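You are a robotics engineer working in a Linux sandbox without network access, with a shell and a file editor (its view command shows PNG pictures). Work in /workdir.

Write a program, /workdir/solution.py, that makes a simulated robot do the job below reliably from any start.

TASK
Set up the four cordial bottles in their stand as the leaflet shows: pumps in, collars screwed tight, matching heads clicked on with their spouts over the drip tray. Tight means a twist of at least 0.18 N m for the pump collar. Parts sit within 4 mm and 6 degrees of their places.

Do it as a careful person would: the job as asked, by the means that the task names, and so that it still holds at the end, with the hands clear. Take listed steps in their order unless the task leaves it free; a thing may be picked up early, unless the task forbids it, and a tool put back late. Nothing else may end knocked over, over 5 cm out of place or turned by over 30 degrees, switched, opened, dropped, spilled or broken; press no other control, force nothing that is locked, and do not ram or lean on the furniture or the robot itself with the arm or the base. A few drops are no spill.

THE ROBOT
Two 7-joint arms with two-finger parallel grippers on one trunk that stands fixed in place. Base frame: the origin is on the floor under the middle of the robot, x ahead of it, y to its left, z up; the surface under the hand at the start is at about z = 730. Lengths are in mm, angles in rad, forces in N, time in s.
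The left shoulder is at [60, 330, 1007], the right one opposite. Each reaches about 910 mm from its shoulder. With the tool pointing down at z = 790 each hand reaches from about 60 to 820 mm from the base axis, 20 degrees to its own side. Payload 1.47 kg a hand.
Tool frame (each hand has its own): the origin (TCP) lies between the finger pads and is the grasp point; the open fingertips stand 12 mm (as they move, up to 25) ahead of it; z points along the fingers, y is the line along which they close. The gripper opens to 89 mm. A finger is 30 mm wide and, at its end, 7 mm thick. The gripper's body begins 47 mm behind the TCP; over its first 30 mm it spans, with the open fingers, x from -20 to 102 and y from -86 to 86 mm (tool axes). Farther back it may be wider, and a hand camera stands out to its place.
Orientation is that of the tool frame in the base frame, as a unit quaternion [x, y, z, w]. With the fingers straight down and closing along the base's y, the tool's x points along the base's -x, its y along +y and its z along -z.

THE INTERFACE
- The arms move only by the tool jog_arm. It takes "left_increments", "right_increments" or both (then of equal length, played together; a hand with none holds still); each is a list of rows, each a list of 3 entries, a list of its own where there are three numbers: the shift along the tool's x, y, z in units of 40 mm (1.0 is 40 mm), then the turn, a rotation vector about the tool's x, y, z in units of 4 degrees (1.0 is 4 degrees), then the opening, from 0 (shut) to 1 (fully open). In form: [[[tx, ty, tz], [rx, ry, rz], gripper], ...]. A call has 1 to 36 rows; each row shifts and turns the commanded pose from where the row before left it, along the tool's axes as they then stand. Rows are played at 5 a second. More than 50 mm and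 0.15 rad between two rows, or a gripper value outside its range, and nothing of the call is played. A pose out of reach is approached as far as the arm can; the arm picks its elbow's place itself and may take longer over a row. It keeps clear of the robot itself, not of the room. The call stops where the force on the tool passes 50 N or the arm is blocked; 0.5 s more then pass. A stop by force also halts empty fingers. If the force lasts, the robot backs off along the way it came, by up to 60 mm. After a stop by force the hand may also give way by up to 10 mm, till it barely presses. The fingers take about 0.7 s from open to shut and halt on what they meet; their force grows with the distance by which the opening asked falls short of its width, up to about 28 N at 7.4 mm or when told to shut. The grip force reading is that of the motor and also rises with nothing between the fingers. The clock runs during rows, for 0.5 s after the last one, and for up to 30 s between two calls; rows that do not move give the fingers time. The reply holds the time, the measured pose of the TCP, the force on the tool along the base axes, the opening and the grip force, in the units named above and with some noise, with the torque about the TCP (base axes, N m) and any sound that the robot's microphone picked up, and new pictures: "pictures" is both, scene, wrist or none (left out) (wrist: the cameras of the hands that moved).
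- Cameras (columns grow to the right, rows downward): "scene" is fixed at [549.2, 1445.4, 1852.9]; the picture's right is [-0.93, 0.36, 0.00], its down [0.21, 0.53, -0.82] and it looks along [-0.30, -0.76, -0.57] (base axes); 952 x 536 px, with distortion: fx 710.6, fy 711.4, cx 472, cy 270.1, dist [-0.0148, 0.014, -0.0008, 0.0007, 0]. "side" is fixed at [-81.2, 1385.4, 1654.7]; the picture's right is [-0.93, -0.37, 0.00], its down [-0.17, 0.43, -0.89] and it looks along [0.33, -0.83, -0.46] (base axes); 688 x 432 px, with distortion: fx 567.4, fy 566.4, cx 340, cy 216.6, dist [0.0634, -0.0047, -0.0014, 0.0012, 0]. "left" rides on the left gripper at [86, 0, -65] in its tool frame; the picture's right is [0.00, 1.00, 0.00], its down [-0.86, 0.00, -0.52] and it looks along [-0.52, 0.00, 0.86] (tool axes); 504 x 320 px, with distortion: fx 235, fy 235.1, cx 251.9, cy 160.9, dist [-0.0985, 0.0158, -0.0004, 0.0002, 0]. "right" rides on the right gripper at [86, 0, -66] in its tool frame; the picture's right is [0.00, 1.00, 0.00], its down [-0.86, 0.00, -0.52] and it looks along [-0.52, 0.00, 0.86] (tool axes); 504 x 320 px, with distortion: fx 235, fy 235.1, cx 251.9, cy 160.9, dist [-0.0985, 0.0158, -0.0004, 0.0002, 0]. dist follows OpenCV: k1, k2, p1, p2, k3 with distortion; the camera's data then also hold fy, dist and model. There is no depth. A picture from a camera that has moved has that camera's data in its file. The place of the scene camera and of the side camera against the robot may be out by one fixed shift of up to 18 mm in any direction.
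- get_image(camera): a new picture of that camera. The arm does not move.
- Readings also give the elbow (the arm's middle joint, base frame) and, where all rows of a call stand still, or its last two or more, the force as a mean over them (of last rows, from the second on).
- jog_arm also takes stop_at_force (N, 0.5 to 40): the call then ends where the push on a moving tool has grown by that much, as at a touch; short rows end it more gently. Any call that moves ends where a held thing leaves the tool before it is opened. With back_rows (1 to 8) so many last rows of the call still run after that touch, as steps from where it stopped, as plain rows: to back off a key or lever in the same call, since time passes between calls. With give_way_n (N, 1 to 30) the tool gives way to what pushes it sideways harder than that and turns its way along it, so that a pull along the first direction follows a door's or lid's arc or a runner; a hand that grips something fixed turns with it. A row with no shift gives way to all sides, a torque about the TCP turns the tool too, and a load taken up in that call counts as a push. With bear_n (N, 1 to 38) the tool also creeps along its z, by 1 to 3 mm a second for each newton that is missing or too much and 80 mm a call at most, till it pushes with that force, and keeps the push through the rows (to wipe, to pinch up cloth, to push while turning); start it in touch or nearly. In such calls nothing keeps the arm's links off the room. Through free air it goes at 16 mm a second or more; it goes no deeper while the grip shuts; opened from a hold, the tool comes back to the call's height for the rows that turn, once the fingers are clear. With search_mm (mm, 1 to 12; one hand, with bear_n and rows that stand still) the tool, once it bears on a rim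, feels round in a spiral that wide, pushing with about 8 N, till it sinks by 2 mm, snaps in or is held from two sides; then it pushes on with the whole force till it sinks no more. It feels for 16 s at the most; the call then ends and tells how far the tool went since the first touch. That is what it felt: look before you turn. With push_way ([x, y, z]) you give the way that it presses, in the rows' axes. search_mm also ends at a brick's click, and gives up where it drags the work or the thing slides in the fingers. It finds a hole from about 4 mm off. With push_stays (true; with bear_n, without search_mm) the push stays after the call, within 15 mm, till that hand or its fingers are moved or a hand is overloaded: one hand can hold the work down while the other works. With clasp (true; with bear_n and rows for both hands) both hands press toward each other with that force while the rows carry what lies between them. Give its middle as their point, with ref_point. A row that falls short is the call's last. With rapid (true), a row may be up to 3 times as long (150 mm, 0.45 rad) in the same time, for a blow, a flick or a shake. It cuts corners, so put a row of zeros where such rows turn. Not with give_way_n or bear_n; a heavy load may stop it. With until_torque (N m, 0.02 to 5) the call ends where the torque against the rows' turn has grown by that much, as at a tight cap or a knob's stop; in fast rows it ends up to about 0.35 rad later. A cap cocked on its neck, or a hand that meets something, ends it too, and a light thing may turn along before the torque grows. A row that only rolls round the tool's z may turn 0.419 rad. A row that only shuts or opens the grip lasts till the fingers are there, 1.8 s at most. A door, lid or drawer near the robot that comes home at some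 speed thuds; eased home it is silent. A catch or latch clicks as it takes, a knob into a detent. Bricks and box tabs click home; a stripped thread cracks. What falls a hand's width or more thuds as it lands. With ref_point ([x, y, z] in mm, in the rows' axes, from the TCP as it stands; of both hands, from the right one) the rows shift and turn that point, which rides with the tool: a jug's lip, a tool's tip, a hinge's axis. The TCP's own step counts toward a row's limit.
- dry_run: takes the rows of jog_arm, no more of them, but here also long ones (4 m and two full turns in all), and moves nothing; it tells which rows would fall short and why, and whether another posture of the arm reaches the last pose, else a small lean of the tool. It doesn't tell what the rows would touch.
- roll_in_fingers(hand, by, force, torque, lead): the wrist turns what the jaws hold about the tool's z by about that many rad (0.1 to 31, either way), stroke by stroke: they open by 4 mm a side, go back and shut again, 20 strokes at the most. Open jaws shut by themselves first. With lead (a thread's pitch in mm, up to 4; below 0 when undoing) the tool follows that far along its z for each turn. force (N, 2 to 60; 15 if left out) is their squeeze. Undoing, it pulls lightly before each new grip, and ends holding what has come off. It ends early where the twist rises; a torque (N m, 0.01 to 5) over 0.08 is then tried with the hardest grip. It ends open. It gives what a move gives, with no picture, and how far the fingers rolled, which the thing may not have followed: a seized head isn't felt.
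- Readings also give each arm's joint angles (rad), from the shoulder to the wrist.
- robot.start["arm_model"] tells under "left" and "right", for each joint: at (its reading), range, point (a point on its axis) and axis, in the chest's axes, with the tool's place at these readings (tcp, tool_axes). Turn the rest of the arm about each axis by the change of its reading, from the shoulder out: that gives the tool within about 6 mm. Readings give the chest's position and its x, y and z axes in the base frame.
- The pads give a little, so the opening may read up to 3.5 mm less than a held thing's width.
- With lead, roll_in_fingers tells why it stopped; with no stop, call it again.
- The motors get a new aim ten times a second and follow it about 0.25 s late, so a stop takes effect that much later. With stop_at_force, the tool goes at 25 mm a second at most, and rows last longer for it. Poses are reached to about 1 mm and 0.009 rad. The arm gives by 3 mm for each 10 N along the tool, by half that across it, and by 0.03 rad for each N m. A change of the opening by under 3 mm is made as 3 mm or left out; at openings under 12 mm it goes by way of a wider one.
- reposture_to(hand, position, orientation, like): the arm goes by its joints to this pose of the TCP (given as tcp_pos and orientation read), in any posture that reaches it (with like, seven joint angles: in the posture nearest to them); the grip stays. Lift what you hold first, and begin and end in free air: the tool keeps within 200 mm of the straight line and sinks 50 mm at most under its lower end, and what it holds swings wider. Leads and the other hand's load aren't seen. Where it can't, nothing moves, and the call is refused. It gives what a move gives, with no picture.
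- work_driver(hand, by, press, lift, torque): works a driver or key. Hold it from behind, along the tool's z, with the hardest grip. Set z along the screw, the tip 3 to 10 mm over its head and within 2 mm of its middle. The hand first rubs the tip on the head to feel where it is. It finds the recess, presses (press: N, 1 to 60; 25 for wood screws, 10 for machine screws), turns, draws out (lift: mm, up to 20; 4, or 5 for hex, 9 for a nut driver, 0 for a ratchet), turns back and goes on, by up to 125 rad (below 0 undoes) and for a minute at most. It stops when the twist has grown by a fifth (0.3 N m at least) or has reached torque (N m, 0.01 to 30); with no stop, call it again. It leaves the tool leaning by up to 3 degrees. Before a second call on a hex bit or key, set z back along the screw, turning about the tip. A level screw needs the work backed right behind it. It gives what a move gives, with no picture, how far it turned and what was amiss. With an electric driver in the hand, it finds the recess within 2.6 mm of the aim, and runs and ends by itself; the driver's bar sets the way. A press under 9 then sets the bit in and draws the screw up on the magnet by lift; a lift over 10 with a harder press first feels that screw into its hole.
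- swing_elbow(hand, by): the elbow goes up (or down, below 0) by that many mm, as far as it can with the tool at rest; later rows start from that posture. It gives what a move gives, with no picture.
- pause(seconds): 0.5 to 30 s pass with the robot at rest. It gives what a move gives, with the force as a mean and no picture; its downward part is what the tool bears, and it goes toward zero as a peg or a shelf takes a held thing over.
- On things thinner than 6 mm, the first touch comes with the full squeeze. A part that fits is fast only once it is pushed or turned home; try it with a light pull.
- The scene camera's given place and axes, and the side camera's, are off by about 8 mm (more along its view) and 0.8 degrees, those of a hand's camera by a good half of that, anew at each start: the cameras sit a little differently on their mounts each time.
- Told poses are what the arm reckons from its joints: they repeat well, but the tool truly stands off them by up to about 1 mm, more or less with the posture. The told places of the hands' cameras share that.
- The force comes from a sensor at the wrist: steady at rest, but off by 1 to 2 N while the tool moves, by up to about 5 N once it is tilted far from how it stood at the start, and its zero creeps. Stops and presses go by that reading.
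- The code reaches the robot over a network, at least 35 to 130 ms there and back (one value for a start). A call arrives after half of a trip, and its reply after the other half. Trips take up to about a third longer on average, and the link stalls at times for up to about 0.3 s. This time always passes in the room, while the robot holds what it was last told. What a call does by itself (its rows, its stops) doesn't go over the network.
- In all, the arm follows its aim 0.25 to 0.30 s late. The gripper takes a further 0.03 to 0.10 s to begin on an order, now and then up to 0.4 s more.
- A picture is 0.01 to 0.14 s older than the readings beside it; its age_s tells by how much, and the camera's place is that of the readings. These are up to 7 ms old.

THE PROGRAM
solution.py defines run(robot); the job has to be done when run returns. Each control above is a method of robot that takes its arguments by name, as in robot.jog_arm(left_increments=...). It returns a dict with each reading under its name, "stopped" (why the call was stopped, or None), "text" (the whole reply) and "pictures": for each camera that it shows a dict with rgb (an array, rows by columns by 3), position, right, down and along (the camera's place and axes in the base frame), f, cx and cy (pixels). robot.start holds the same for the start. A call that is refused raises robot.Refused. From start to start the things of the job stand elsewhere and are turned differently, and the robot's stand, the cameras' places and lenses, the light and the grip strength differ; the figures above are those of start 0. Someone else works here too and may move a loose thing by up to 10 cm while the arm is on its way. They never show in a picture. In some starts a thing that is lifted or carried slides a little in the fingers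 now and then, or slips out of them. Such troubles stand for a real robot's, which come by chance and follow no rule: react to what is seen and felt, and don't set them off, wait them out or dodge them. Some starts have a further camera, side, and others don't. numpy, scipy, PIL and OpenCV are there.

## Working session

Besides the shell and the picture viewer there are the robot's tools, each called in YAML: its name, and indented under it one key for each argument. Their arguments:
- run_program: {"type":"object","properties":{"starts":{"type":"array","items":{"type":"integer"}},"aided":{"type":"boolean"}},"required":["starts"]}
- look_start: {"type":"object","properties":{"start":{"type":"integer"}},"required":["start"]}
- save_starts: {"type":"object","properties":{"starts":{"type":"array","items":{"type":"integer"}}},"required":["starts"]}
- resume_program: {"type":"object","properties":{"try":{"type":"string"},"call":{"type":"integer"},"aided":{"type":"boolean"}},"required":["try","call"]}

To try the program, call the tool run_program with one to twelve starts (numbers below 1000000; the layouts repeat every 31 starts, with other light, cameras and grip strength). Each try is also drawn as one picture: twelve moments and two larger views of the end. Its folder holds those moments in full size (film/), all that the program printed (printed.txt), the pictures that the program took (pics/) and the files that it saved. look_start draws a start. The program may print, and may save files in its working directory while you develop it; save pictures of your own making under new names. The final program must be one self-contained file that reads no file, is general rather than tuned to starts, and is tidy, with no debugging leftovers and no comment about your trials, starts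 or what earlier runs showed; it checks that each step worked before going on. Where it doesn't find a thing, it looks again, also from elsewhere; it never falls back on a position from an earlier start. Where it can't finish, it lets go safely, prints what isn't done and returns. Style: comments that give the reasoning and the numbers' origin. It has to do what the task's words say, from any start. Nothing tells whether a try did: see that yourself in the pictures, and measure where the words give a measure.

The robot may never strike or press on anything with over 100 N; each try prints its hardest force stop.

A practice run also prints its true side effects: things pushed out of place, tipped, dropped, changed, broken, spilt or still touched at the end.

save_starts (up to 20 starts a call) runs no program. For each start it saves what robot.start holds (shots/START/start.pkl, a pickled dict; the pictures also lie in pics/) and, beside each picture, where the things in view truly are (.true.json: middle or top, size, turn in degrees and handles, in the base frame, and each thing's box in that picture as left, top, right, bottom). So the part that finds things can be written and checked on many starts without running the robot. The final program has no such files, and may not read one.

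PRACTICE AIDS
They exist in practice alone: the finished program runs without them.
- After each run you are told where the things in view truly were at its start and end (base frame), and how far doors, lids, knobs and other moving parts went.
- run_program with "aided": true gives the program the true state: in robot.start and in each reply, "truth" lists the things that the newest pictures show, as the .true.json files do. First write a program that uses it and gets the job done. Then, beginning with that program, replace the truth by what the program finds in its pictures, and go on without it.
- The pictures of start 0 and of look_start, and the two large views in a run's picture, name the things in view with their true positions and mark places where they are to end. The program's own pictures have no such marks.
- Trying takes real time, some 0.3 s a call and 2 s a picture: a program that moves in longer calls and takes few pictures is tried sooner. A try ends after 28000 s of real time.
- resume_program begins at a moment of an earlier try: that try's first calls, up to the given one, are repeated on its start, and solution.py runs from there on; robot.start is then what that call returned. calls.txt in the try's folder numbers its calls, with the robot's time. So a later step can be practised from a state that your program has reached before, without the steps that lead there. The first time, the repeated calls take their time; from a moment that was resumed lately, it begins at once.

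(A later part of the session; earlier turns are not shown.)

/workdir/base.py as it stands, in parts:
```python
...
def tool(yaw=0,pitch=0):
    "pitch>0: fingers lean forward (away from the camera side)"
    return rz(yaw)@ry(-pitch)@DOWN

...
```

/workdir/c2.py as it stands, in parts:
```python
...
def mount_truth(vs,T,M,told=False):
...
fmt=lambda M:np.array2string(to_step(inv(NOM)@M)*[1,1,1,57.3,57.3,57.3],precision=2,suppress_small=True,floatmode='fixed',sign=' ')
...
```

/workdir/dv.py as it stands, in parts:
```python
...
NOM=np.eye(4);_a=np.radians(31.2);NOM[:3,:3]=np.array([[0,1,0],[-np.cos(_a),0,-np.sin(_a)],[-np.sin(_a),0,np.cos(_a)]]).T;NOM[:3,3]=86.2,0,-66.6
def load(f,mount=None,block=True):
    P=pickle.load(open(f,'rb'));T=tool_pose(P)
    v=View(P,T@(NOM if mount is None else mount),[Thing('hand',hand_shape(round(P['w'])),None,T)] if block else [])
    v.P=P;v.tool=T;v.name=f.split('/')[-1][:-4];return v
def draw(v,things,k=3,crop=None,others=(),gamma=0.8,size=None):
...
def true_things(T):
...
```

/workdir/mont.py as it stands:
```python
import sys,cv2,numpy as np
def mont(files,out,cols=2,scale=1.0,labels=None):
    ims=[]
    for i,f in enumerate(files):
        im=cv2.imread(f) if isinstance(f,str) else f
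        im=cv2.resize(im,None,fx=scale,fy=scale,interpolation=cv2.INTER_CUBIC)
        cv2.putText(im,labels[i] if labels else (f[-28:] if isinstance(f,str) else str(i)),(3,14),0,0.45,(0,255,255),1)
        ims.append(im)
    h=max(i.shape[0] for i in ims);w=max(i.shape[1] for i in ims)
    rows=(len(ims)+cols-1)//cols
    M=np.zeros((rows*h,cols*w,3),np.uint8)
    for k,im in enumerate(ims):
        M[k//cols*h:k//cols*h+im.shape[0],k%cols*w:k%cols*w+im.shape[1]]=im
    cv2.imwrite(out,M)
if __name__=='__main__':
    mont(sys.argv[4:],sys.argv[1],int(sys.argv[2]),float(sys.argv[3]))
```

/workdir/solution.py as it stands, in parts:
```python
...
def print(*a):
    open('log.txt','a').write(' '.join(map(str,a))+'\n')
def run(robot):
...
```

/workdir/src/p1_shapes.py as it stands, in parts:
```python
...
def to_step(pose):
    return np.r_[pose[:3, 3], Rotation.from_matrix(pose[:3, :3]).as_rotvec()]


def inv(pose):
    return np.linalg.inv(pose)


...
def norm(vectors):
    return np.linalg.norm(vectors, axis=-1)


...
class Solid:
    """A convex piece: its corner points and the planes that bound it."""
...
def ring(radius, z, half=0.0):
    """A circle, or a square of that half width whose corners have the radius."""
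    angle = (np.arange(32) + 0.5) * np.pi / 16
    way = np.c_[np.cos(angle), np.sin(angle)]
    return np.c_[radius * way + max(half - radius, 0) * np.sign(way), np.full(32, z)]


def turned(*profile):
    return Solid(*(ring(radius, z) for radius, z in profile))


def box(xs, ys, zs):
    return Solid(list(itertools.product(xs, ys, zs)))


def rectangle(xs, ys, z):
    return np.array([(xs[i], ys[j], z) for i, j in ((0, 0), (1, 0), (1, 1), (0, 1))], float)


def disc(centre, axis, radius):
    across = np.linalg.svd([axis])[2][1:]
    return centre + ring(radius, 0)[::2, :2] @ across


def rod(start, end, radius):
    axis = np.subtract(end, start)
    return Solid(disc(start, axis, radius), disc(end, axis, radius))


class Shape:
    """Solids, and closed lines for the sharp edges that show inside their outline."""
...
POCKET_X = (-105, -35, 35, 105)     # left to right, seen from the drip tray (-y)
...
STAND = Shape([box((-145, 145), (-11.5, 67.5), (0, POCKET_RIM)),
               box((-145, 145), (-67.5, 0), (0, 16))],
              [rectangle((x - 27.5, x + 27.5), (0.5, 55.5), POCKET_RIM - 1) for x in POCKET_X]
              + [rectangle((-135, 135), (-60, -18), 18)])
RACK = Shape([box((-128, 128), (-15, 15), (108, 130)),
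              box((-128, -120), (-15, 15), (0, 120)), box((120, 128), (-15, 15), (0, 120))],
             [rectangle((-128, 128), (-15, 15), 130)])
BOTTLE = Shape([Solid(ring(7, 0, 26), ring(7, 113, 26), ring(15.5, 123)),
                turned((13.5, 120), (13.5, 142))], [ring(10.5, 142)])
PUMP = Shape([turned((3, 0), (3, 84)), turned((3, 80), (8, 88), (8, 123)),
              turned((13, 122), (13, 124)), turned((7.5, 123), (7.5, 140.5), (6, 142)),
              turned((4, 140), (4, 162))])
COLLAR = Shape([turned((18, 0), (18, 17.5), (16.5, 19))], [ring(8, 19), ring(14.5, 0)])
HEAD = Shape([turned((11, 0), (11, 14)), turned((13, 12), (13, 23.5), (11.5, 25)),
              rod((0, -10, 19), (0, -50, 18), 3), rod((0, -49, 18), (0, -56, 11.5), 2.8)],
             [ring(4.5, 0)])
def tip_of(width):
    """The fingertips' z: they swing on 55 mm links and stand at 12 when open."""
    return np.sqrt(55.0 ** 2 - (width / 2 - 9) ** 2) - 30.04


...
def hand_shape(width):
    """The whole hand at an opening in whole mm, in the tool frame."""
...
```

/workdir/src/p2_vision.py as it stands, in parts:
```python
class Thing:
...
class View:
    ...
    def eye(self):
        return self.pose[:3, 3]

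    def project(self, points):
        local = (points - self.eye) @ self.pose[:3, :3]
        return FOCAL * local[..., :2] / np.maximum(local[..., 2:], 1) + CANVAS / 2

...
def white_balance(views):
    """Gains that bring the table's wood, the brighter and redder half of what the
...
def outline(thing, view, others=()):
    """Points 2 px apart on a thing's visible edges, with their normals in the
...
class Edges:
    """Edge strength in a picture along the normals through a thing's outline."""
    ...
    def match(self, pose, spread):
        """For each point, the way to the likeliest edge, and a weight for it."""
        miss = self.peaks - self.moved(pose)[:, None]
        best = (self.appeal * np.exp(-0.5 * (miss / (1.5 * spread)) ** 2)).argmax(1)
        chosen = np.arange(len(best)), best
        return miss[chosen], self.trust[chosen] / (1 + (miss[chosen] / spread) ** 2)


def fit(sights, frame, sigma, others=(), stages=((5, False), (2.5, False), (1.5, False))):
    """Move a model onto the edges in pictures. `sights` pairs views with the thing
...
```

run_program:
  starts: [34,38,45,31,35,53,57,49]
  aided: true

```text
start 34: the program ran to its end; ended at 112 s after 72 calls; force stops 0; side effects: none; picture: runs/011_start34/film.png
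truly, at the start (base frame, mm): bottle stand middle [620.0, -19.0, 758.0], turned -94.0 degrees; cordial bottle middle [645.0, 342.0, 807.0], turned -93.0 degrees; pump middle [700.0, -237.0, 825.0], turned -90.0 degrees; cordial bottle middle [437.0, 314.0, 807.0], turned 59.0 degrees; pump middle [700.0, -299.0, 825.0], turned -90.0 degrees; cordial bottle middle [566.0, 209.0, 807.0], turned -128.0 degrees; pump middle [700.0, -361.0, 825.0], turned -90.0 degrees; cordial bottle middle [470.0, 224.0, 807.0], turned -120.0 degrees; pump middle [700.0, -423.0, 825.0], turned -90.0 degrees; pump collar middle [559.0, -218.0, 745.0], turned -90.0 degrees; pump head middle [648.0, -254.0, 748.0], turned 157.0 degrees; pump collar middle [454.0, -363.0, 745.0], turned -129.0 degrees; pump head middle [422.0, -511.0, 742.0], turned 65.0 degrees; pump collar middle [446.0, -180.0, 743.0], turned -125.0 degrees; pump head middle [533.0, -431.0, 748.0], turned -46.0 degrees; pump collar middle [732.0, -483.0, 743.0], turned -175.0 degrees
truly, at the end (base frame, mm): bottle stand middle [620.0, -19.0, 758.0], turned -94.0 degrees; cordial bottle middle [645.0, 342.0, 807.0], turned -93.0 degrees; pump middle [700.0, -237.0, 825.0], turned -90.0 degrees; cordial bottle middle [437.0, 314.0, 807.0], turned 59.0 degrees; pump middle [700.0, -299.0, 825.0], turned -90.0 degrees; cordial bottle middle [566.0, 209.0, 807.0], turned -128.0 degrees; pump middle [700.0, -361.0, 825.0], turned -90.0 degrees; cordial bottle middle [470.0, 224.0, 807.0], turned -120.0 degrees; pump middle [700.0, -423.0, 825.0], turned -90.0 degrees; pump collar middle [559.0, -218.0, 745.0], turned -90.0 degrees; pump head middle [648.0, -254.0, 748.0], turned 157.0 degrees; pump collar middle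 [454.0, -363.0, 745.0], turned -129.0 degrees; pump head middle [422.0, -511.0, 742.0], turned 65.0 degrees; pump collar middle [446.0, -180.0, 743.0], turned -125.0 degrees; pump head middle [533.0, -431.0, 748.0], turned -46.0 degrees; pump collar middle [732.0, -483.0, 743.0], turned -175.0 degrees

start 38: the program ran to its end; ended at 110 s after 76 calls; force stops 0; side effects: none; picture: runs/011_start38/film.png
truly, at the start (base frame, mm): bottle stand middle [586.0, 208.0, 758.0], turned 173.0 degrees; cordial bottle middle [629.0, 555.0, 807.0], turned -116.0 degrees; pump middle [688.0, -90.0, 825.0], turned -90.0 degrees; cordial bottle middle [425.0, 378.0, 805.0], turned 149.0 degrees; pump middle [689.0, -152.0, 825.0], turned -90.0 degrees; cordial bottle middle [614.0, 430.0, 807.0], turned -58.0 degrees; pump middle [689.0, -214.0, 825.0], turned -90.0 degrees; cordial bottle middle [482.0, 483.0, 807.0], turned -98.0 degrees; pump middle [689.0, -276.0, 825.0], turned -90.0 degrees; pump collar middle [497.0, -165.0, 745.0], turned 32.0 degrees; pump head middle [473.0, -12.0, 742.0], turned -95.0 degrees; pump collar middle [616.0, -158.0, 745.0], turned 101.0 degrees; pump head middle [519.0, -321.0, 743.0], turned -124.0 degrees; pump collar middle [637.0, -88.0, 745.0], turned 81.0 degrees; pump head middle [457.0, -85.0, 748.0], turned 47.0 degrees; pump collar middle [441.0, -281.0, 745.0], turned 73.0 degrees
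truly, at the end (base frame, mm): bottle stand middle [586.0, 208.0, 758.0], turned 173.0 degrees; cordial bottle middle [629.0, 555.0, 807.0], turned -116.0 degrees; pump middle [688.0, -90.0, 825.0], turned -90.0 degrees; cordial bottle middle [425.0, 378.0, 805.0], turned 149.0 degrees; pump middle [689.0, -152.0, 825.0], turned -90.0 degrees; cordial bottle middle [614.0, 430.0, 807.0], turned -58.0 degrees; pump middle [689.0, -214.0, 825.0], turned -90.0 degrees; cordial bottle middle [482.0, 483.0, 807.0], turned -98.0 degrees; pump middle [689.0, -276.0, 825.0], turned -90.0 degrees; pump collar middle [497.0, -165.0, 745.0], turned 32.0 degrees; pump head middle [473.0, -12.0, 742.0], turned -95.0 degrees; pump collar middle [616.0, -158.0, 745.0], turned 101.0 degrees; pump head middle [519.0, -321.0, 743.0], turned -124.0 degrees; pump collar middle [637.0, -88.0, 745.0], turned 81.0 degrees; pump head middle [457.0, -85.0, 748.0], turned 47.0 degrees; pump collar middle [441.0, -281.0, 745.0], turned 73.0 degrees

start 45: the program ran to its end; ended at 113 s after 72 calls; force stops 0; side effects: none; picture: runs/011_start45/film.png
truly, at the start (base frame, mm): bottle stand middle [478.0, 28.0, 758.0], turned 15.0 degrees; cordial bottle middle [519.0, 300.0, 807.0], turned -168.0 degrees; pump middle [600.0, -187.0, 825.0], turned -90.0 degrees; cordial bottle middle [446.0, 442.0, 807.0], turned 10.0 degrees; pump middle [600.0, -249.0, 825.0], turned -90.0 degrees; cordial bottle middle [425.0, 149.0, 756.0], turned 57.0 degrees; pump middle [600.0, -311.0, 825.0], turned -90.0 degrees; cordial bottle middle [366.0, 384.0, 807.0], turned 20.0 degrees; pump middle [600.0, -373.0, 825.0], turned -90.0 degrees; pump collar middle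 [500.0, -178.0, 745.0], turned -90.0 degrees; pump head middle [402.0, -247.0, 748.0], turned -90.0 degrees; pump collar middle [332.0, -186.0, 743.0], turned 53.0 degrees; pump head middle [373.0, -413.0, 748.0], turned 5.0 degrees; pump collar middle [399.0, -120.0, 739.0], turned -100.0 degrees; pump head middle [548.0, -254.0, 748.0], turned -172.0 degrees; pump collar middle [500.0, -382.0, 745.0], turned -90.0 degrees
truly, at the end (base frame, mm): bottle stand middle [478.0, 28.0, 758.0], turned 15.0 degrees; cordial bottle middle [519.0, 300.0, 807.0], turned -168.0 degrees; pump middle [600.0, -187.0, 825.0], turned -90.0 degrees; cordial bottle middle [446.0, 442.0, 807.0], turned 10.0 degrees; pump middle [600.0, -249.0, 825.0], turned -90.0 degrees; cordial bottle middle [425.0, 149.0, 756.0], turned 57.0 degrees; pump middle [600.0, -311.0, 825.0], turned -90.0 degrees; cordial bottle middle [366.0, 384.0, 807.0], turned 20.0 degrees; pump middle [600.0, -373.0, 825.0], turned -90.0 degrees; pump collar middle [500.0, -178.0, 745.0], turned -90.0 degrees; pump head middle [402.0, -247.0, 748.0], turned -90.0 degrees; pump collar middle [332.0, -186.0, 743.0], turned 53.0 degrees; pump head middle [373.0, -413.0, 748.0], turned 5.0 degrees; pump collar middle [399.0, -120.0, 739.0], turned -100.0 degrees; pump head middle [548.0, -254.0, 748.0], turned -172.0 degrees; pump collar middle [500.0, -382.0, 745.0], turned -90.0 degrees

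start 31: the program ran to its end; ended at 95 s after 64 calls; force stops 0; side effects: none; picture: runs/011_start31/film.png
truly, at the start (base frame, mm): bottle stand middle [488.0, -45.0, 758.0], turned -13.0 degrees; cordial bottle middle [527.0, 360.0, 807.0], turned -141.0 degrees; pump middle [583.0, -250.0, 825.0], turned -92.0 degrees; cordial bottle middle [432.0, 285.0, 807.0], turned -170.0 degrees; pump middle [581.0, -312.0, 825.0], turned -92.0 degrees; cordial bottle middle [508.0, 177.0, 807.0], turned 94.0 degrees; pump middle [580.0, -374.0, 825.0], turned -92.0 degrees; cordial bottle middle [400.0, 176.0, 807.0], turned -80.0 degrees; pump middle [578.0, -436.0, 825.0], turned -92.0 degrees; pump collar middle [628.0, -334.0, 744.0], turned 82.0 degrees; pump head middle [429.0, -353.0, 748.0], turned -159.0 degrees; pump collar middle [519.0, -362.0, 745.0], turned -86.0 degrees; pump head middle [369.0, -481.0, 748.0], turned -56.0 degrees; pump collar middle [439.0, -192.0, 744.0], turned 173.0 degrees; pump head middle [356.0, -255.0, 748.0], turned 105.0 degrees; pump collar middle [462.0, -445.0, 745.0], turned -17.0 degrees
truly, at the end (base frame, mm): bottle stand middle [488.0, -45.0, 758.0], turned -13.0 degrees; cordial bottle middle [527.0, 360.0, 807.0], turned -141.0 degrees; pump middle [583.0, -250.0, 825.0], turned -92.0 degrees; cordial bottle middle [432.0, 285.0, 807.0], turned -170.0 degrees; pump middle [581.0, -312.0, 825.0], turned -92.0 degrees; cordial bottle middle [508.0, 177.0, 807.0], turned 94.0 degrees; pump middle [580.0, -374.0, 825.0], turned -92.0 degrees; cordial bottle middle [400.0, 176.0, 807.0], turned -80.0 degrees; pump middle [578.0, -436.0, 825.0], turned -92.0 degrees; pump collar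 middle [628.0, -334.0, 744.0], turned 82.0 degrees; pump head middle [429.0, -353.0, 748.0], turned -159.0 degrees; pump collar middle [519.0, -362.0, 745.0], turned -86.0 degrees; pump head middle [369.0, -481.0, 748.0], turned -56.0 degrees; pump collar middle [439.0, -192.0, 744.0], turned 173.0 degrees; pump head middle [356.0, -255.0, 748.0], turned 105.0 degrees; pump collar middle [462.0, -445.0, 745.0], turned -17.0 degrees

start 35: the program ran to its end; ended at 99 s after 68 calls; force stops 0; side effects: none; picture: runs/011_start35/film.png
truly, at the start (base frame, mm): bottle stand middle [597.0, 137.0, 758.0], turned -86.0 degrees; cordial bottle middle [589.0, 485.0, 807.0], turned 179.0 degrees; pump middle [689.0, -89.0, 825.0], turned -92.0 degrees; cordial bottle middle [497.0, 478.0, 807.0], turned -48.0 degrees; pump middle [686.0, -151.0, 825.0], turned -92.0 degrees; cordial bottle middle [621.0, 341.0, 807.0], turned 121.0 degrees; pump middle [683.0, -213.0, 825.0], turned -92.0 degrees; cordial bottle middle [483.0, 381.0, 807.0], turned 87.0 degrees; pump middle [681.0, -275.0, 825.0], turned -92.0 degrees; pump collar middle [600.0, -91.0, 745.0], turned 86.0 degrees; pump head middle [428.0, -122.0, 748.0], turned -101.0 degrees; pump collar middle [571.0, -155.0, 745.0], turned -126.0 degrees; pump head middle [492.0, -303.0, 752.0], turned -176.0 degrees; pump collar middle [571.0, -241.0, 745.0], turned 26.0 degrees; pump head middle [471.0, -51.0, 748.0], turned -166.0 degrees; pump collar middle [585.0, -330.0, 743.0], turned 23.0 degrees
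truly, at the end (base frame, mm): bottle stand middle [597.0, 137.0, 758.0], turned -86.0 degrees; cordial bottle middle [589.0, 485.0, 807.0], turned 179.0 degrees; pump middle [689.0, -89.0, 825.0], turned -92.0 degrees; cordial bottle middle [497.0, 478.0, 807.0], turned -48.0 degrees; pump middle [686.0, -151.0, 825.0], turned -92.0 degrees; cordial bottle middle [621.0, 341.0, 807.0], turned 121.0 degrees; pump middle [683.0, -213.0, 825.0], turned -92.0 degrees; cordial bottle middle [483.0, 381.0, 807.0], turned 87.0 degrees; pump middle [681.0, -275.0, 825.0], turned -92.0 degrees; pump collar middle [600.0, -91.0, 745.0], turned 86.0 degrees; pump head middle [428.0, -122.0, 748.0], turned -101.0 degrees; pump collar middle [571.0, -155.0, 745.0], turned -126.0 degrees; pump head middle [492.0, -303.0, 752.0], turned -176.0 degrees; pump collar middle [571.0, -241.0, 745.0], turned 26.0 degrees; pump head middle [471.0, -51.0, 748.0], turned -166.0 degrees; pump collar middle [585.0, -330.0, 743.0], turned 23.0 degrees

start 53: the program ran to its end; ended at 98 s after 64 calls; force stops 0; side effects: none; picture: runs/011_start53/film.png
truly, at the start (base frame, mm): bottle stand middle [567.0, 121.0, 758.0], turned -170.0 degrees; cordial bottle middle [638.0, 406.0, 807.0], turned -117.0 degrees; pump middle [700.0, -137.0, 825.0], turned -90.0 degrees; cordial bottle middle [459.0, 471.0, 807.0], turned 29.0 degrees; pump middle [700.0, -199.0, 825.0], turned -90.0 degrees; cordial bottle middle [554.0, 289.0, 807.0], turned -70.0 degrees; pump middle [700.0, -261.0, 825.0], turned -90.0 degrees; cordial bottle middle [464.0, 343.0, 807.0], turned -107.0 degrees; pump middle [700.0, -323.0, 825.0], turned -90.0 degrees; pump collar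 middle [652.0, -131.0, 745.0], turned 167.0 degrees; pump head middle [502.0, -197.0, 748.0], turned -90.0 degrees; pump collar middle [585.0, -191.0, 745.0], turned 103.0 degrees; pump head middle [559.0, -396.0, 742.0], turned -60.0 degrees; pump collar middle [600.0, -264.0, 745.0], turned -90.0 degrees; pump head middle [548.0, -120.0, 748.0], turned -152.0 degrees; pump collar middle [433.0, -324.0, 744.0], turned -3.0 degrees
truly, at the end (base frame, mm): bottle stand middle [567.0, 121.0, 758.0], turned -170.0 degrees; cordial bottle middle [638.0, 406.0, 807.0], turned -117.0 degrees; pump middle [700.0, -137.0, 825.0], turned -90.0 degrees; cordial bottle middle [459.0, 471.0, 807.0], turned 29.0 degrees; pump middle [700.0, -199.0, 825.0], turned -90.0 degrees; cordial bottle middle [554.0, 289.0, 807.0], turned -70.0 degrees; pump middle [700.0, -261.0, 825.0], turned -90.0 degrees; cordial bottle middle [464.0, 343.0, 807.0], turned -107.0 degrees; pump middle [700.0, -323.0, 825.0], turned -90.0 degrees; pump collar middle [652.0, -131.0, 745.0], turned 167.0 degrees; pump head middle [502.0, -197.0, 748.0], turned -90.0 degrees; pump collar middle [585.0, -191.0, 745.0], turned 103.0 degrees; pump head middle [559.0, -396.0, 742.0], turned -60.0 degrees; pump collar middle [600.0, -264.0, 745.0], turned -90.0 degrees; pump head middle [548.0, -120.0, 748.0], turned -152.0 degrees; pump collar middle [433.0, -324.0, 744.0], turned -3.0 degrees

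start 57: the program ran to its end; ended at 102 s after 69 calls; force stops 0; side effects: none; picture: runs/011_start57/film.png
truly, at the start (base frame, mm): bottle stand middle [441.0, 125.0, 758.0], turned -91.0 degrees; cordial bottle middle [441.0, 544.0, 807.0], turned 108.0 degrees; pump middle [550.0, -87.0, 825.0], turned -90.0 degrees; cordial bottle middle [319.0, 526.0, 807.0], turned 49.0 degrees; pump middle [550.0, -149.0, 825.0], turned -90.0 degrees; cordial bottle middle [458.0, 403.0, 807.0], turned 61.0 degrees; pump middle [550.0, -211.0, 825.0], turned -90.0 degrees; cordial bottle middle [303.0, 339.0, 807.0], turned 17.0 degrees; pump middle [550.0, -273.0, 825.0], turned -90.0 degrees; pump collar middle [283.0, -98.0, 744.0], turned -103.0 degrees; pump head middle [352.0, -147.0, 748.0], turned -90.0 degrees; pump collar middle [439.0, -68.0, 745.0], turned 160.0 degrees; pump head middle [275.0, -291.0, 742.0], turned -169.0 degrees; pump collar middle [476.0, -214.0, 745.0], turned 97.0 degrees; pump head middle [289.0, 14.0, 742.0], turned 107.0 degrees; pump collar middle [484.0, -303.0, 745.0], turned -25.0 degrees
truly, at the end (base frame, mm): bottle stand middle [441.0, 125.0, 758.0], turned -91.0 degrees; cordial bottle middle [441.0, 544.0, 807.0], turned 108.0 degrees; pump middle [550.0, -87.0, 825.0], turned -90.0 degrees; cordial bottle middle [319.0, 526.0, 807.0], turned 49.0 degrees; pump middle [550.0, -149.0, 825.0], turned -90.0 degrees; cordial bottle middle [458.0, 403.0, 807.0], turned 61.0 degrees; pump middle [550.0, -211.0, 825.0], turned -90.0 degrees; cordial bottle middle [303.0, 339.0, 807.0], turned 17.0 degrees; pump middle [550.0, -273.0, 825.0], turned -90.0 degrees; pump collar middle [283.0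, -98.0, 744.0], turned -103.0 degrees; pump head middle [352.0, -147.0, 748.0], turned -90.0 degrees; pump collar middle [439.0, -68.0, 745.0], turned 160.0 degrees; pump head middle [275.0, -291.0, 742.0], turned -169.0 degrees; pump collar middle [476.0, -214.0, 745.0], turned 97.0 degrees; pump head middle [289.0, 14.0, 742.0], turned 107.0 degrees; pump collar middle [484.0, -303.0, 745.0], turned -25.0 degrees

start 49: the program ran to its end; ended at 97 s after 68 calls; force stops 0; side effects: none; picture: runs/011_start49/film.png
truly, at the start (base frame, mm): bottle stand middle [516.0, 30.0, 758.0], turned -89.0 degrees; cordial bottle middle [326.0, 305.0, 805.0], turned 52.0 degrees; pump middle [585.0, -216.0, 825.0], turned -92.0 degrees; cordial bottle middle [347.0, 398.0, 807.0], turned 169.0 degrees; pump middle [582.0, -278.0, 825.0], turned -92.0 degrees; cordial bottle middle [533.0, 245.0, 807.0], turned 156.0 degrees; pump middle [580.0, -340.0, 825.0], turned -92.0 degrees; cordial bottle middle [491.0, 331.0, 807.0], turned 18.0 degrees; pump middle [578.0, -402.0, 825.0], turned -92.0 degrees; pump collar middle [485.0, -203.0, 745.0], turned -92.0 degrees; pump head middle [344.0, -96.0, 742.0], turned -176.0 degrees; pump collar middle [492.0, -267.0, 745.0], turned -35.0 degrees; pump head middle [319.0, -406.0, 748.0], turned -102.0 degrees; pump collar middle [480.0, -339.0, 745.0], turned -92.0 degrees; pump head middle [388.0, -203.0, 748.0], turned -92.0 degrees; pump collar middle [472.0, -400.0, 745.0], turned -69.0 degrees
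truly, at the end (base frame, mm): bottle stand middle [516.0, 30.0, 758.0], turned -89.0 degrees; cordial bottle middle [326.0, 305.0, 805.0], turned 52.0 degrees; pump middle [585.0, -216.0, 825.0], turned -92.0 degrees; cordial bottle middle [347.0, 398.0, 807.0], turned 169.0 degrees; pump middle [582.0, -278.0, 825.0], turned -92.0 degrees; cordial bottle middle [533.0, 245.0, 807.0], turned 156.0 degrees; pump middle [580.0, -340.0, 825.0], turned -92.0 degrees; cordial bottle middle [491.0, 331.0, 807.0], turned 18.0 degrees; pump middle [578.0, -402.0, 825.0], turned -92.0 degrees; pump collar middle [485.0, -203.0, 745.0], turned -92.0 degrees; pump head middle [344.0, -96.0, 742.0], turned -176.0 degrees; pump collar middle [492.0, -267.0, 745.0], turned -35.0 degrees; pump head middle [319.0, -406.0, 748.0], turned -102.0 degrees; pump collar middle [480.0, -339.0, 745.0], turned -92.0 degrees; pump head middle [388.0, -203.0, 748.0], turned -92.0 degrees; pump collar middle [472.0, -400.0, 745.0], turned -69.0 degrees
```

```bash
cd /workdir
cat > c3.py <<'E'
from dv import *
from c2 import mount_truth,fmt
from scipy.spatial import cKDTree
D=dict(pa=14.5,pr=2.5,pf=1.5,pi=0,la=14.5,lr=2.0,lf=1.2,li=1.6,lo=7,ra=7,ro=12.6,rf=10,ka=15,kr=6,ky=11,kz=46,
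 bh=26,br=7,bz=113,bs=15.5,bn=123,nr=13.5,nh=10.5,nc=0.5,bc=0.5,
 cr=18,cc=1.5,ch=8,cb=0.5,
 hs=11,hr=13,hz=12,hc=1.5,s0=19,s1=18,sy=50,sr=3,ty=56,tz=11.5,
 ut=3,uf=13,uz=124,uh=7.5,u1=140.5,u2=6,u3=142,us=4,uc=0.5,
 Sx=145,Sb=67.5,Sf=-11.5,St=16,Sc=2,Sp=27.5,Sq=27.5,Sy=28,Sz=55,Tx=135,T0=-60,T1=-18,Tz=18,
 Rx=128,Ry=15,Rt=130,Ru=108,Rp=120)
if os.path.exists('dims.pkl'): D.update(pickle.load(open('dims.pkl','rb')))
def plate(half,r,z0,z1,ys):
    o=ring(r,0)[:,:2];o=o+np.sign(o)*[half-r,(z1-z0)/2-r]
    return Solid(*(np.c_[o[:,0],np.full(32,y),o[:,1]+(z0+z1)/2] for y in ys))
def build(kind,D,w=0):
    globals().update({'_'+k:v for k,v in D.items()})
    if kind=='F':
        y,t=w/2,tip_of(w);S=[]
        for s in(-1,1):
            S+=[plate(_pa,_pr,t-40,t-_pf,(s*(y+_pi),s*(y+3))),plate(_la,_lr,t-40,t-_lf,(s*(y+_li),s*(y+_lo))),box((-_ra,_ra),(s*(y+3),s*(y+_ro)),(t-50,t-_rf))]
            S.append(Solid(*(disc((x,s*py,pz),(1,0,0),_kr) for x in(-_ka,_ka) for py,pz in((y+_ky,t-_kz),(9+_ky,-30-_kz)))))
        return Shape(S)
    if kind is BOTTLE: return Shape([Solid(ring(_br-_bc,0,_bh-_bc),ring(_br,_bc,_bh),ring(_br,_bz,_bh),ring(_bs,_bn)),turned((_nr,120),(_nr,142-_nc),(_nr-_nc,142))],[ring(_nh,142)])
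    if kind is COLLAR: return Shape([turned((_cr-_cb,0),(_cr,_cb),(_cr,19-_cc),(_cr-_cc,19))],[ring(_ch,19)])
    if kind is HEAD: return Shape([turned((_hs,0),(_hs,14)),turned((_hr,_hz),(_hr,25-_hc),(_hr-_hc,25)),rod((0,-10,_s0),(0,-_sy,_s1),_sr),rod((0,1-_sy,_s1),(0,-_ty,_tz),_sr)])
    if kind is PUMP: return Shape([turned((_ut,0),(_ut,84)),turned((3,80),(8,88),(8,123)),turned((_uf,122),(_uf,_uz)),turned((_uh,123),(_uh,_u1),(_u2,_u3)),turned((_us,140),(_us,162-_uc),(_us-_uc,162))])
    if kind is RACK: return Shape([box((-_Rx,_Rx),(-_Ry,_Ry),(_Ru,_Rt)),box((-_Rx,-_Rp),(-_Ry,_Ry),(0,120)),box((_Rp,_Rx),(-_Ry,_Ry),(0,120))],[rectangle((-_Rx,_Rx),(-_Ry,_Ry),_Rt)])
    if kind is STAND: return Shape([Solid(*[rectangle((-_Sx+c,_Sx-c),(_Sf+c,_Sb-c),z) for c,z in((0,0),(0,56-_Sc),(_Sc,56))]),Solid(*[rectangle((-_Sx+c,_Sx-c),(-_Sb+c,0),z) for c,z in((0,0),(0,_St-_Sc),(_Sc,_St))])],
        [rectangle((x-_Sp,x+_Sp),(_Sy-_Sq,_Sy+_Sq),56) for x in POCKET_X]+[rectangle((-_Tx,_Tx),(_T0,_T1),max(_Tz,_St))])
KEYS={'F':'pa pr pf pi la lr lf li lo ra ro rf ka kr ky kz',BOTTLE:'bh br bz bs bn nr nh nc bc',COLLAR:'cr cc ch cb',HEAD:'hs hr hz hc s0 s1 sy sr ty tz',PUMP:'ut uf uz uh u1 u2 u3 us uc',STAND:'Sx Sb Sf St Sc Sp Sq Sy Tx T0 T1 Tz',RACK:'Rx Ry Rt Ru Rp'}
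CL={int(d.split('start')[1]):d for d in glob.glob('runs/011_*')}
def fingers_mount(vs,stages=((24,True),(10,True),(4,False),(1.5,False))):
    for v in vs: v.pose=NOM
    P,sh=fit([(v,Thing('f',build('F',D,v.P['w']),'black',np.eye(4))) for v in vs],NOM,[4]*3+[.005]*3,stages=stages)
    return inv(P)@NOM,sh
def dim_rows(kind,t,v,others,w=0,cache={}):
    ks=KEYS[kind].split();key=(id(kind),round(w,1),tuple(D.values()))
    if key not in cache: cache[key]=[build(kind,D,w)]+[build(kind,{**D,k:D[k]+0.25},w) for k in ks]
    sh=cache[key];t=Thing('',sh[0],t.colour,t.pose);e=Edges(t,v,others,3)
    if len(e.local)<5: return
    m,wt=e.match(t.pose,SP);J=[]
    for s in sh[1:]:
        p,n,_=outline(Thing('',s,None,t.pose),v)
        px=v.project(p);d,i=cKDTree(np.c_[px,3*n]).query(np.c_[e.start,3*e.normals]);J.append(((px[i]-e.start)*(e.normals+n[i])/2).sum(1)/0.25);wt=wt*(d<2.2)
    J=np.array(J);return J*wt@J.T,J*wt@m,wt.sum(),len(wt)
if __name__=='__main__':
  M=pickle.load(open('mounts_cl.pkl','rb')) if os.path.exists('mounts_cl.pkl') else {}
  for SP in map(float,sys.argv[1:]):
    acc={}
    for s,d in sorted(CL.items()):
        T0=true_things(pickle.load(open(d+'/start.pkl','rb'))['truth']);shp={k:build(k,D) for k in KEYS if k!='F'}
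        T=[]
        for t in T0: x=Thing(t.name,shp[t.shape],t.colour,t.pose);x.tilt=t.tilt;x.kind=t.shape;T.append(x)
        for c in 'LR':
            fs=sorted(glob.glob(d+f'/{c}??.pkl'));vf=[load(f,None,False) for f in fs[:6]];g=white_balance(vf)
            for v in vf:v.gain=g
            Mf,sh=fingers_mount(vf);vs=[load(f,M.get((s,c),Mf)) for f in fs]
            for t in T:
                if t.kind is STAND and c=='L': t.pose=fit([(v,t) for v in vs],t.pose,[.3,.3,.01,1e-5,1e-5,.005],[x for x in T if x is not t])[0]
            Mt,w=mount_truth(vs,T,Mf);M[s,c]=Mt
            if SP==float(sys.argv[-1]): print(s,c,fmt(Mt),'%.2f fing %.2f'%(w,sh),(to_step(Mf@inv(Mt))*[1,1,1,57.3,57.3,57.3]).round(1))
            if w<0.4: continue
            for v in vs+vf: v.pose=v.tool@Mt
            rows=[('F',dim_rows('F',Thing('',None,'black',v.tool),v,(),v.P['w'])) for v in vf[:3]]
            rows+=[(t.kind,dim_rows(t.kind,t,v,[x for x in T if x is not t])) for v in vs for t in T if not t.tilt and norm(t.middle-v.eye)<(330 if t.kind in(STAND,RACK,PUMP) else 260)]
            for k,r in rows:
                if r: acc[k]=[a+b for a,b in zip(acc.get(k,[0]*4),r)]
    for k,(A,b,w,n) in acc.items():
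        ks=KEYS[k].split();dx=np.clip(np.linalg.solve(A+np.eye(len(A))*w*0.004,b),-1,1)
        for q,x in zip(ks,dx): D[q]+=x
        for q in 'nc bc cb cc hc uc Sc lr pr'.split(): D[q]=max(D[q],0.05)
        if SP==float(sys.argv[-1]): print('%.2f'%(w/n),' '.join('%s=%.2f'%(q,D[q]) for q in ks))
    pickle.dump(D,open('dims.pkl','wb'));pickle.dump(M,open('mounts_cl.pkl','wb'))
E
time python c3.py 2 1.5 1.2
```

```text
31 L [ 1.15  0.15  2.35  0.13 -0.10  0.35] 0.44 fing 0.37 [ 0.2  0.3  0.7  0.1 -0.6 -0.1]
31 R [ 4.50 -0.84 -2.05  0.25 -0.22  0.03] 0.46 fing 0.45 [-0.2 -0.2  1.2 -0.  -0.9  0.2]
34 L [-3.32 -0.63 -1.78 -0.07 -0.22  0.47] 0.49 fing 0.41 [-0.5 -0.4  1.  -0.1 -0.5 -0.2]
34 R [-2.19 -1.64  1.43 -0.39  0.03  0.04] 0.47 fing 0.40 [-0.5 -0.4  0.7 -0.  -0.3  0.1]
35 L [ -1.14   4.76 -10.43  -0.17   0.14  -0.19] 0.54 fing 0.30 [-0.   0.2  2.4 -0.1 -0.2  0.2]
35 R [ 1.40  3.00 -6.09  0.23 -0.25  0.11] 0.45 fing 0.39 [ 0.  -0.2 -1.4 -0.1 -0.6  0.1]
38 L [ 1.56  5.23 -5.90 -0.21 -0.32 -0.00] 0.59 fing 0.37 [-0.1 -0.   0.4 -0.1 -0.6 -0. ]
38 R [ -1.77   0.29 -11.27   0.09   0.26  -0.15] 0.57 fing 0.35 [-0.7  0.1  1.1 -0.1 -0.9  0. ]
45 L [ 5.51  5.25 -5.55  1.10  0.29 -0.07] 0.27 fing 0.21 [ 2.2 -0.8  5.2 -0.4  0.3 -0.5]
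45 R [ 1.96  3.60 -3.56 -0.07  0.25 -0.14] 0.50 fing 0.34 [-0.3  0.2  0.6  0.1 -0.5 -0.1]
49 L [ 0.24 -3.73 -8.33  0.51  0.13 -0.07] 0.58 fing 0.45 [ 0.1  0.   0.5  0.  -0.9 -0. ]
49 R [ 4.91 -3.42 -0.07 -0.40 -0.45 -0.21] 0.43 fing 0.41 [-0.1 -0.2 -2.4 -0.1 -0.5  0.2]
53 L [ 2.99  2.23  6.39 -0.32  0.18 -0.29] 0.55 fing 0.42 [-0.1 -0.1  0.3  0.  -0.7 -0. ]
53 R [  1.94   3.37 -11.05   0.24  -0.22  -0.18] 0.61 fing 0.29 [-0.4 -0.   3.1  0.  -0.3 -0. ]
57 L [-0.37  5.68 -1.78  0.04  0.24 -0.19] 0.50 fing 0.33 [ 0.1 -0.1  0.3 -0.  -0.6  0.1]
57 R [ 1.42  3.94  1.00  0.12 -0.25  0.00] 0.50 fing 0.36 [-0.1 -0.1 -0.7 -0.1 -0.8 -0.2]
0.50 pa=14.60 pr=2.88 pf=1.43 pi=0.08 la=15.84 lr=1.51 lf=1.77 li=1.94 lo=7.08 ra=7.95 ro=13.71 rf=11.16 ka=13.42 kr=6.03 ky=11.06 kz=45.95
0.60 bh=25.50 br=8.15 bz=115.47 bs=15.74 bn=123.27 nr=13.34 nh=10.50 nc=0.45 bc=1.03
0.69 Sx=144.14 Sb=66.99 Sf=-11.66 St=15.71 Sc=0.16 Sp=27.09 Sq=27.38 Sy=27.69 Tx=134.09 T0=-60.87 T1=-17.30 Tz=20.80
0.58 ut=2.96 uf=13.10 uz=124.24 uh=7.44 u1=141.19 u2=6.28 u3=142.34 us=4.04 uc=0.32
0.65 Rx=129.60 Ry=14.96 Rt=129.80 Ru=108.14 Rp=122.15
0.58 hs=10.88 hr=12.80 hz=13.02 hc=2.08 s0=19.14 s1=18.25 sy=50.43 sr=2.78 ty=55.77 tz=12.13
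0.67 cr=17.60 cc=1.27 ch=8.06 cb=0.05
real	9m37.778s
user	9m13.368s
sys	0m26.192s
```

```bash
cd /workdir && cat > g1.py <<'E'
from c3 import *
M=pickle.load(open('mounts_cl.pkl','rb'));ims=[]
for s,c in ((53,'R'),(49,'R')):
  for f in sorted(glob.glob(CL[s]+f'/{c}??.pkl'))[3:6]:
    v=load(f,M[s,c],False)
    t=Thing('f',build('F',D,v.P['w']),'black',v.tool);print(v.P['w'])
    im=draw(v,[t],k=4,gamma=0.6);ims+=[im[680:1370,520:1170]]
mont(ims,'v/m1.png',3)
E
python g1.py
```

```text
88.9
49.9
19.9
88.8
49.7
19.6
```

View /workdir/v/m1.png

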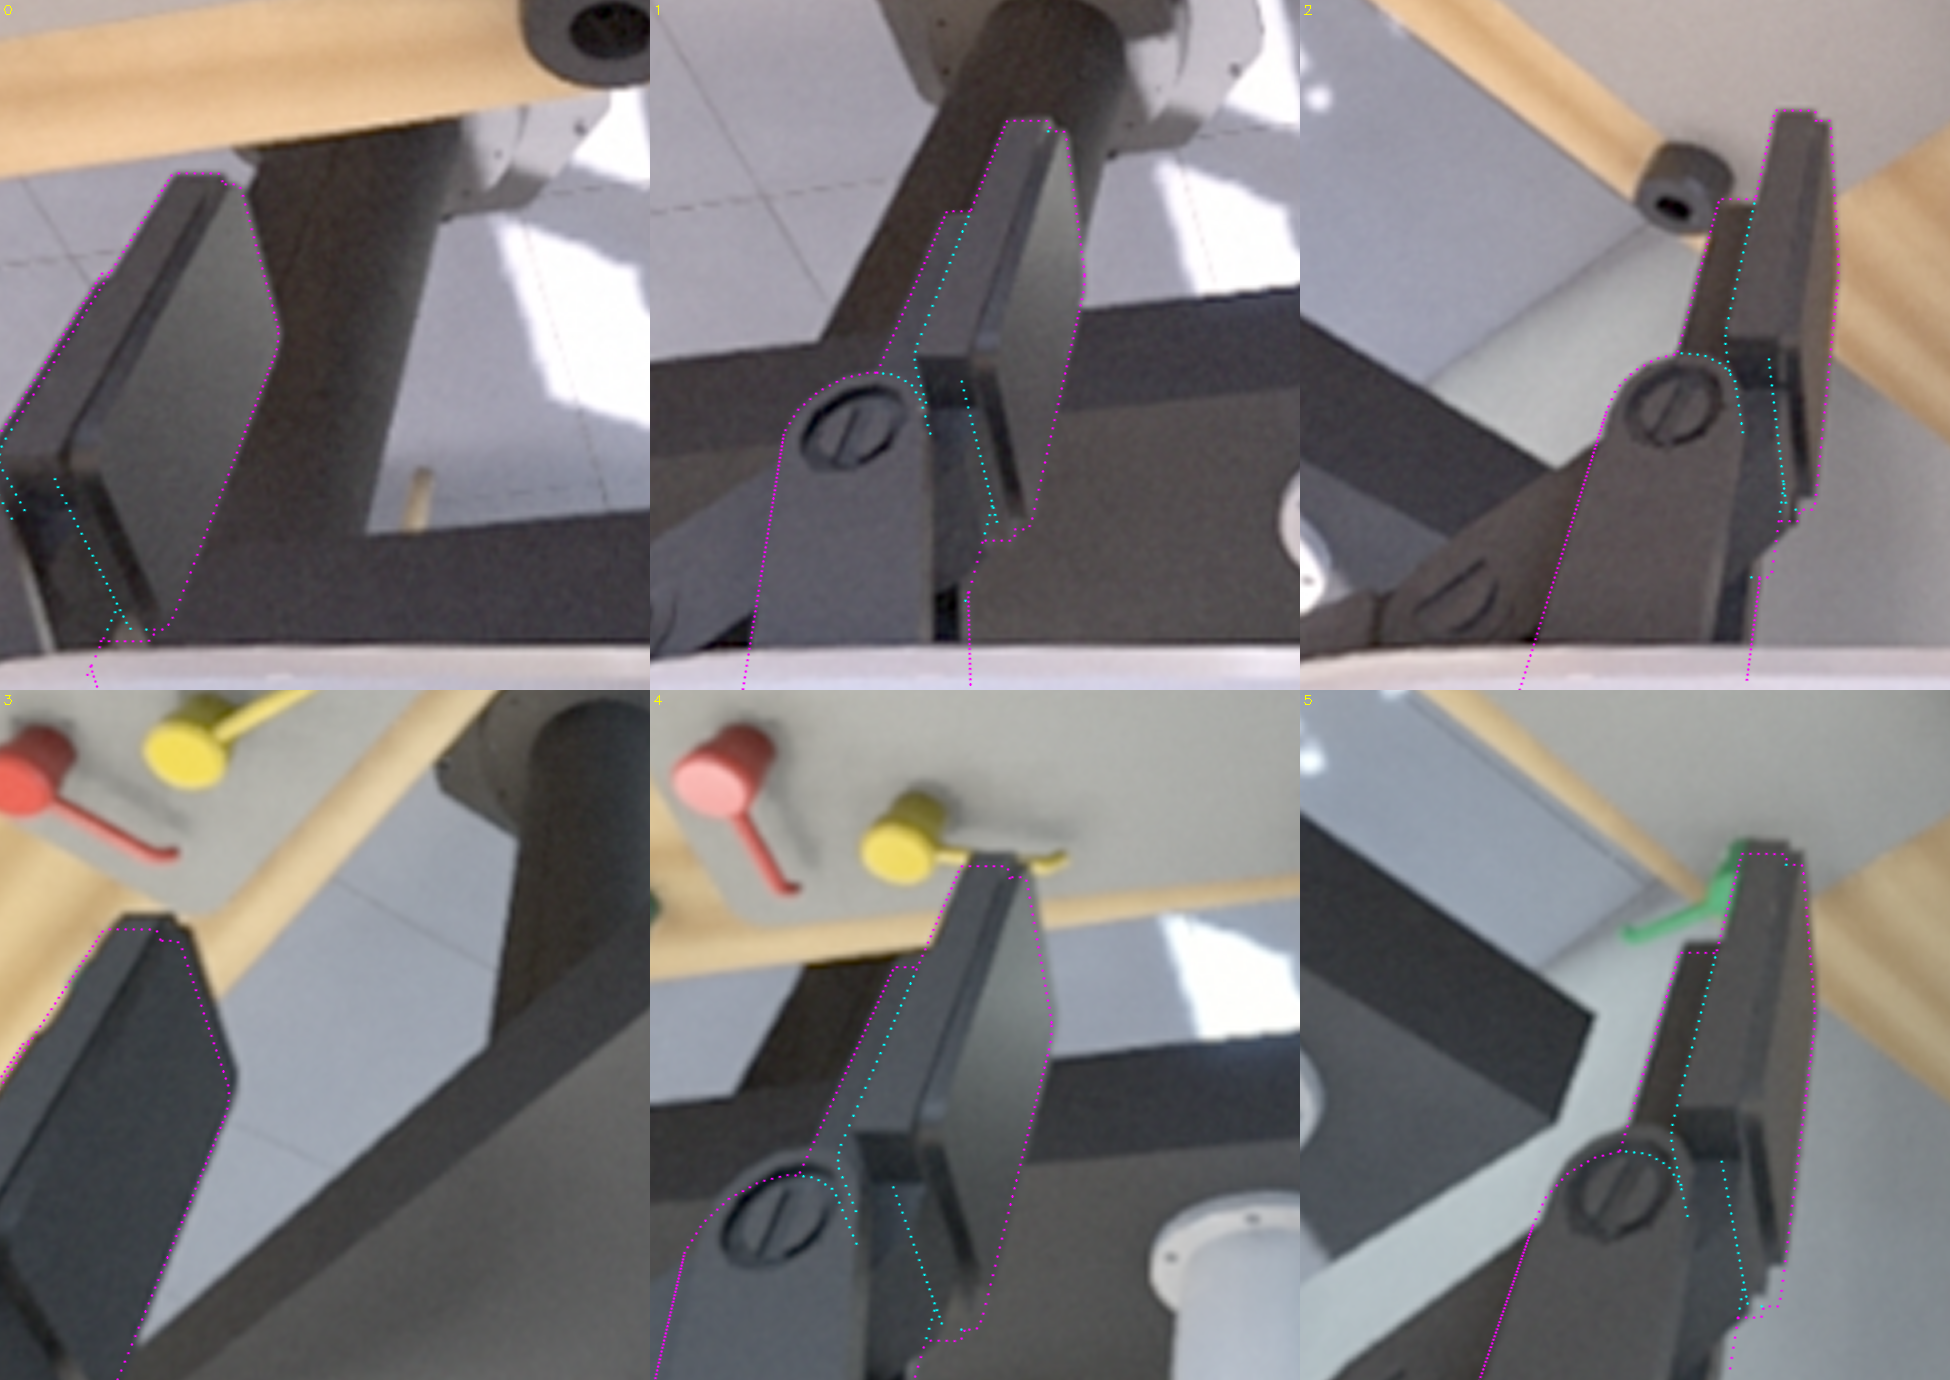

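```bash
cd /workdir && cat > g1.py <<'E'
from c3 import *
import cProfile,pstats
M=pickle.load(open('mounts_cl.pkl','rb'))
def go():
  for (s,c) in list(M):
    fs=sorted(glob.glob(CL[s]+f'/{c}??.pkl'));vf=[load(f,None,False) for f in fs[:3]];g=white_balance(vf)
    for v in vf:v.gain=g;v.clear[305:]=0
    Mf,sh=fingers_mount(vf,((30,True),(20,True),(12,True),(7,True),(4,True),(2,False),(1.2,False)))
    T0=true_things(pickle.load(open(CL[s]+'/start.pkl','rb'))['truth']);shp={k:build(k,D) for k in KEYS if k!='F'};T=[]
    for t in T0: x=Thing(t.name,shp[t.shape] if t.shape is not STAND else STAND,t.colour,t.pose);x.tilt=t.tilt;x.kind=t.shape;T.append(x)
    vs=[load(f,Mf) for f in fs];Mt,w=mount_truth(vs,T,Mf);M[s,c]=Mt
    print(s,c,fmt(Mt),'%.2f fing %.2f'%(w,sh),(to_step(Mf@inv(Mt))*[1,1,1,57.3,57.3,57.3]).round(2))
cProfile.run('go()','prof');pstats.Stats('prof').sort_stats('tottime').print_stats(6)
pickle.dump(M,open('mounts_cl.pkl','wb'))
print([len(s.planes) for k in (BOTTLE,PUMP,HEAD,COLLAR,hand_shape(50)) for s in k.solids])
E
time python g1.py | cut -c1-150
```

```text
31 L [ 0.99  0.21  2.44  0.20 -0.07  0.30] 0.41 fing 0.50 [ 0.42  0.33  0.29  0.03 -0.03  0.  ]
31 R [ 4.86 -0.79 -2.08  0.33 -0.28 -0.03] 0.44 fing 0.53 [-0.21 -0.56  1.15 -0.18 -0.18  0.2 ]
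34 L [-3.08 -0.55 -1.46 -0.01 -0.31  0.42] 0.44 fing 0.53 [-0.17 -0.49  0.59 -0.27  0.16 -0.16]
34 R [-2.06 -1.34  1.57 -0.29 -0.02  0.07] 0.48 fing 0.50 [-0.08 -0.48  0.46 -0.11  0.29 -0.03]
35 L [ -1.07   4.59 -10.30  -0.20   0.10  -0.23] 0.51 fing 0.51 [ 0.33  0.08  0.27 -0.06 -0.12  0.05]
35 R [ 2.13  3.51 -5.81  0.28 -0.44  0.25] 0.45 fing 0.52 [ 0.72 -0.53 -1.88 -0.14 -0.22 -0.15]
38 L [ 1.54  5.34 -6.07 -0.17 -0.30  0.01] 0.58 fing 0.55 [ 0.07 -0.07  0.06 -0.05 -0.24 -0.06]
38 R [ -2.04   0.25 -11.34   0.06   0.33  -0.10] 0.57 fing 0.53 [-0.53  0.29  0.12  0.09 -0.16 -0.01]
45 L [ 4.65  2.17 -8.09 -0.05  0.46  0.13] 0.47 fing 0.42 [0.14 0.04 0.57 0.04 0.07 0.07]
45 R [ 2.07  3.63 -3.62 -0.09  0.23 -0.14] 0.52 fing 0.45 [ 0.04  0.18  0.19  0.03  0.07 -0.06]
49 L [ 0.37 -3.83 -8.00  0.47  0.09 -0.09] 0.59 fing 0.59 [ 0.18 -0.04  0.16 -0.03 -0.29 -0.02]
49 R [ 5.39 -3.63  0.04 -0.47 -0.59 -0.19] 0.45 fing 0.51 [-0.09 -0.47 -2.61 -0.28  0.39  0.06]
53 L [ 3.07  2.35  6.02 -0.27  0.17 -0.33] 0.50 fing 0.59 [-0.1  -0.15  0.46 -0.01  0.02  0.01]
53 R [  2.06   3.49 -11.00   0.28  -0.24  -0.19] 0.62 fing 0.53 [ 0.   -0.14  0.04 -0.07 -0.28 -0.07]
57 L [-0.28  5.57 -1.55  0.03  0.24 -0.21] 0.48 fing 0.42 [ 0.26 -0.15 -0.21  0.   -0.08  0.17]
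57 R [ 1.33  4.22  1.07  0.19 -0.22  0.05] 0.51 fing 0.52 [ 0.21 -0.04 -0.88  0.01 -0.1  -0.22]
Thu Dec 31 06:12:17 2026    prof

         19091446 function calls (19091240 primitive calls) in 181.767 seconds

   Ordered by: internal time
   List reduced from 368 to 6 due to restriction <6>

   ncalls  tottime  percall  cumtime  percall filename:lineno(function)
    48885   87.246    0.002  154.168    0.003 <string>:126(first_hit)
   977293   67.815    0.000   67.815    0.000 {method 'reduce' of 'numpy.ufunc' objects}
   520421    3.439    0.000    4.160    0.000 <string>:50(apply)
   176458    2.769    0.000    2.822    0.000 <string>:54(project)
     9852    2.392    0.000  174.306    0.018 <string>:113(outline)


[66, 34, 34, 66, 34, 66, 34, 34, 66, 18, 18, 66, 6, 6, 6, 6, 6, 6, 20, 21, 6, 20, 21, 6, 50, 6, 18, 6]
real	3m2.097s
user	2m53.298s
sys	0m8.445s
```

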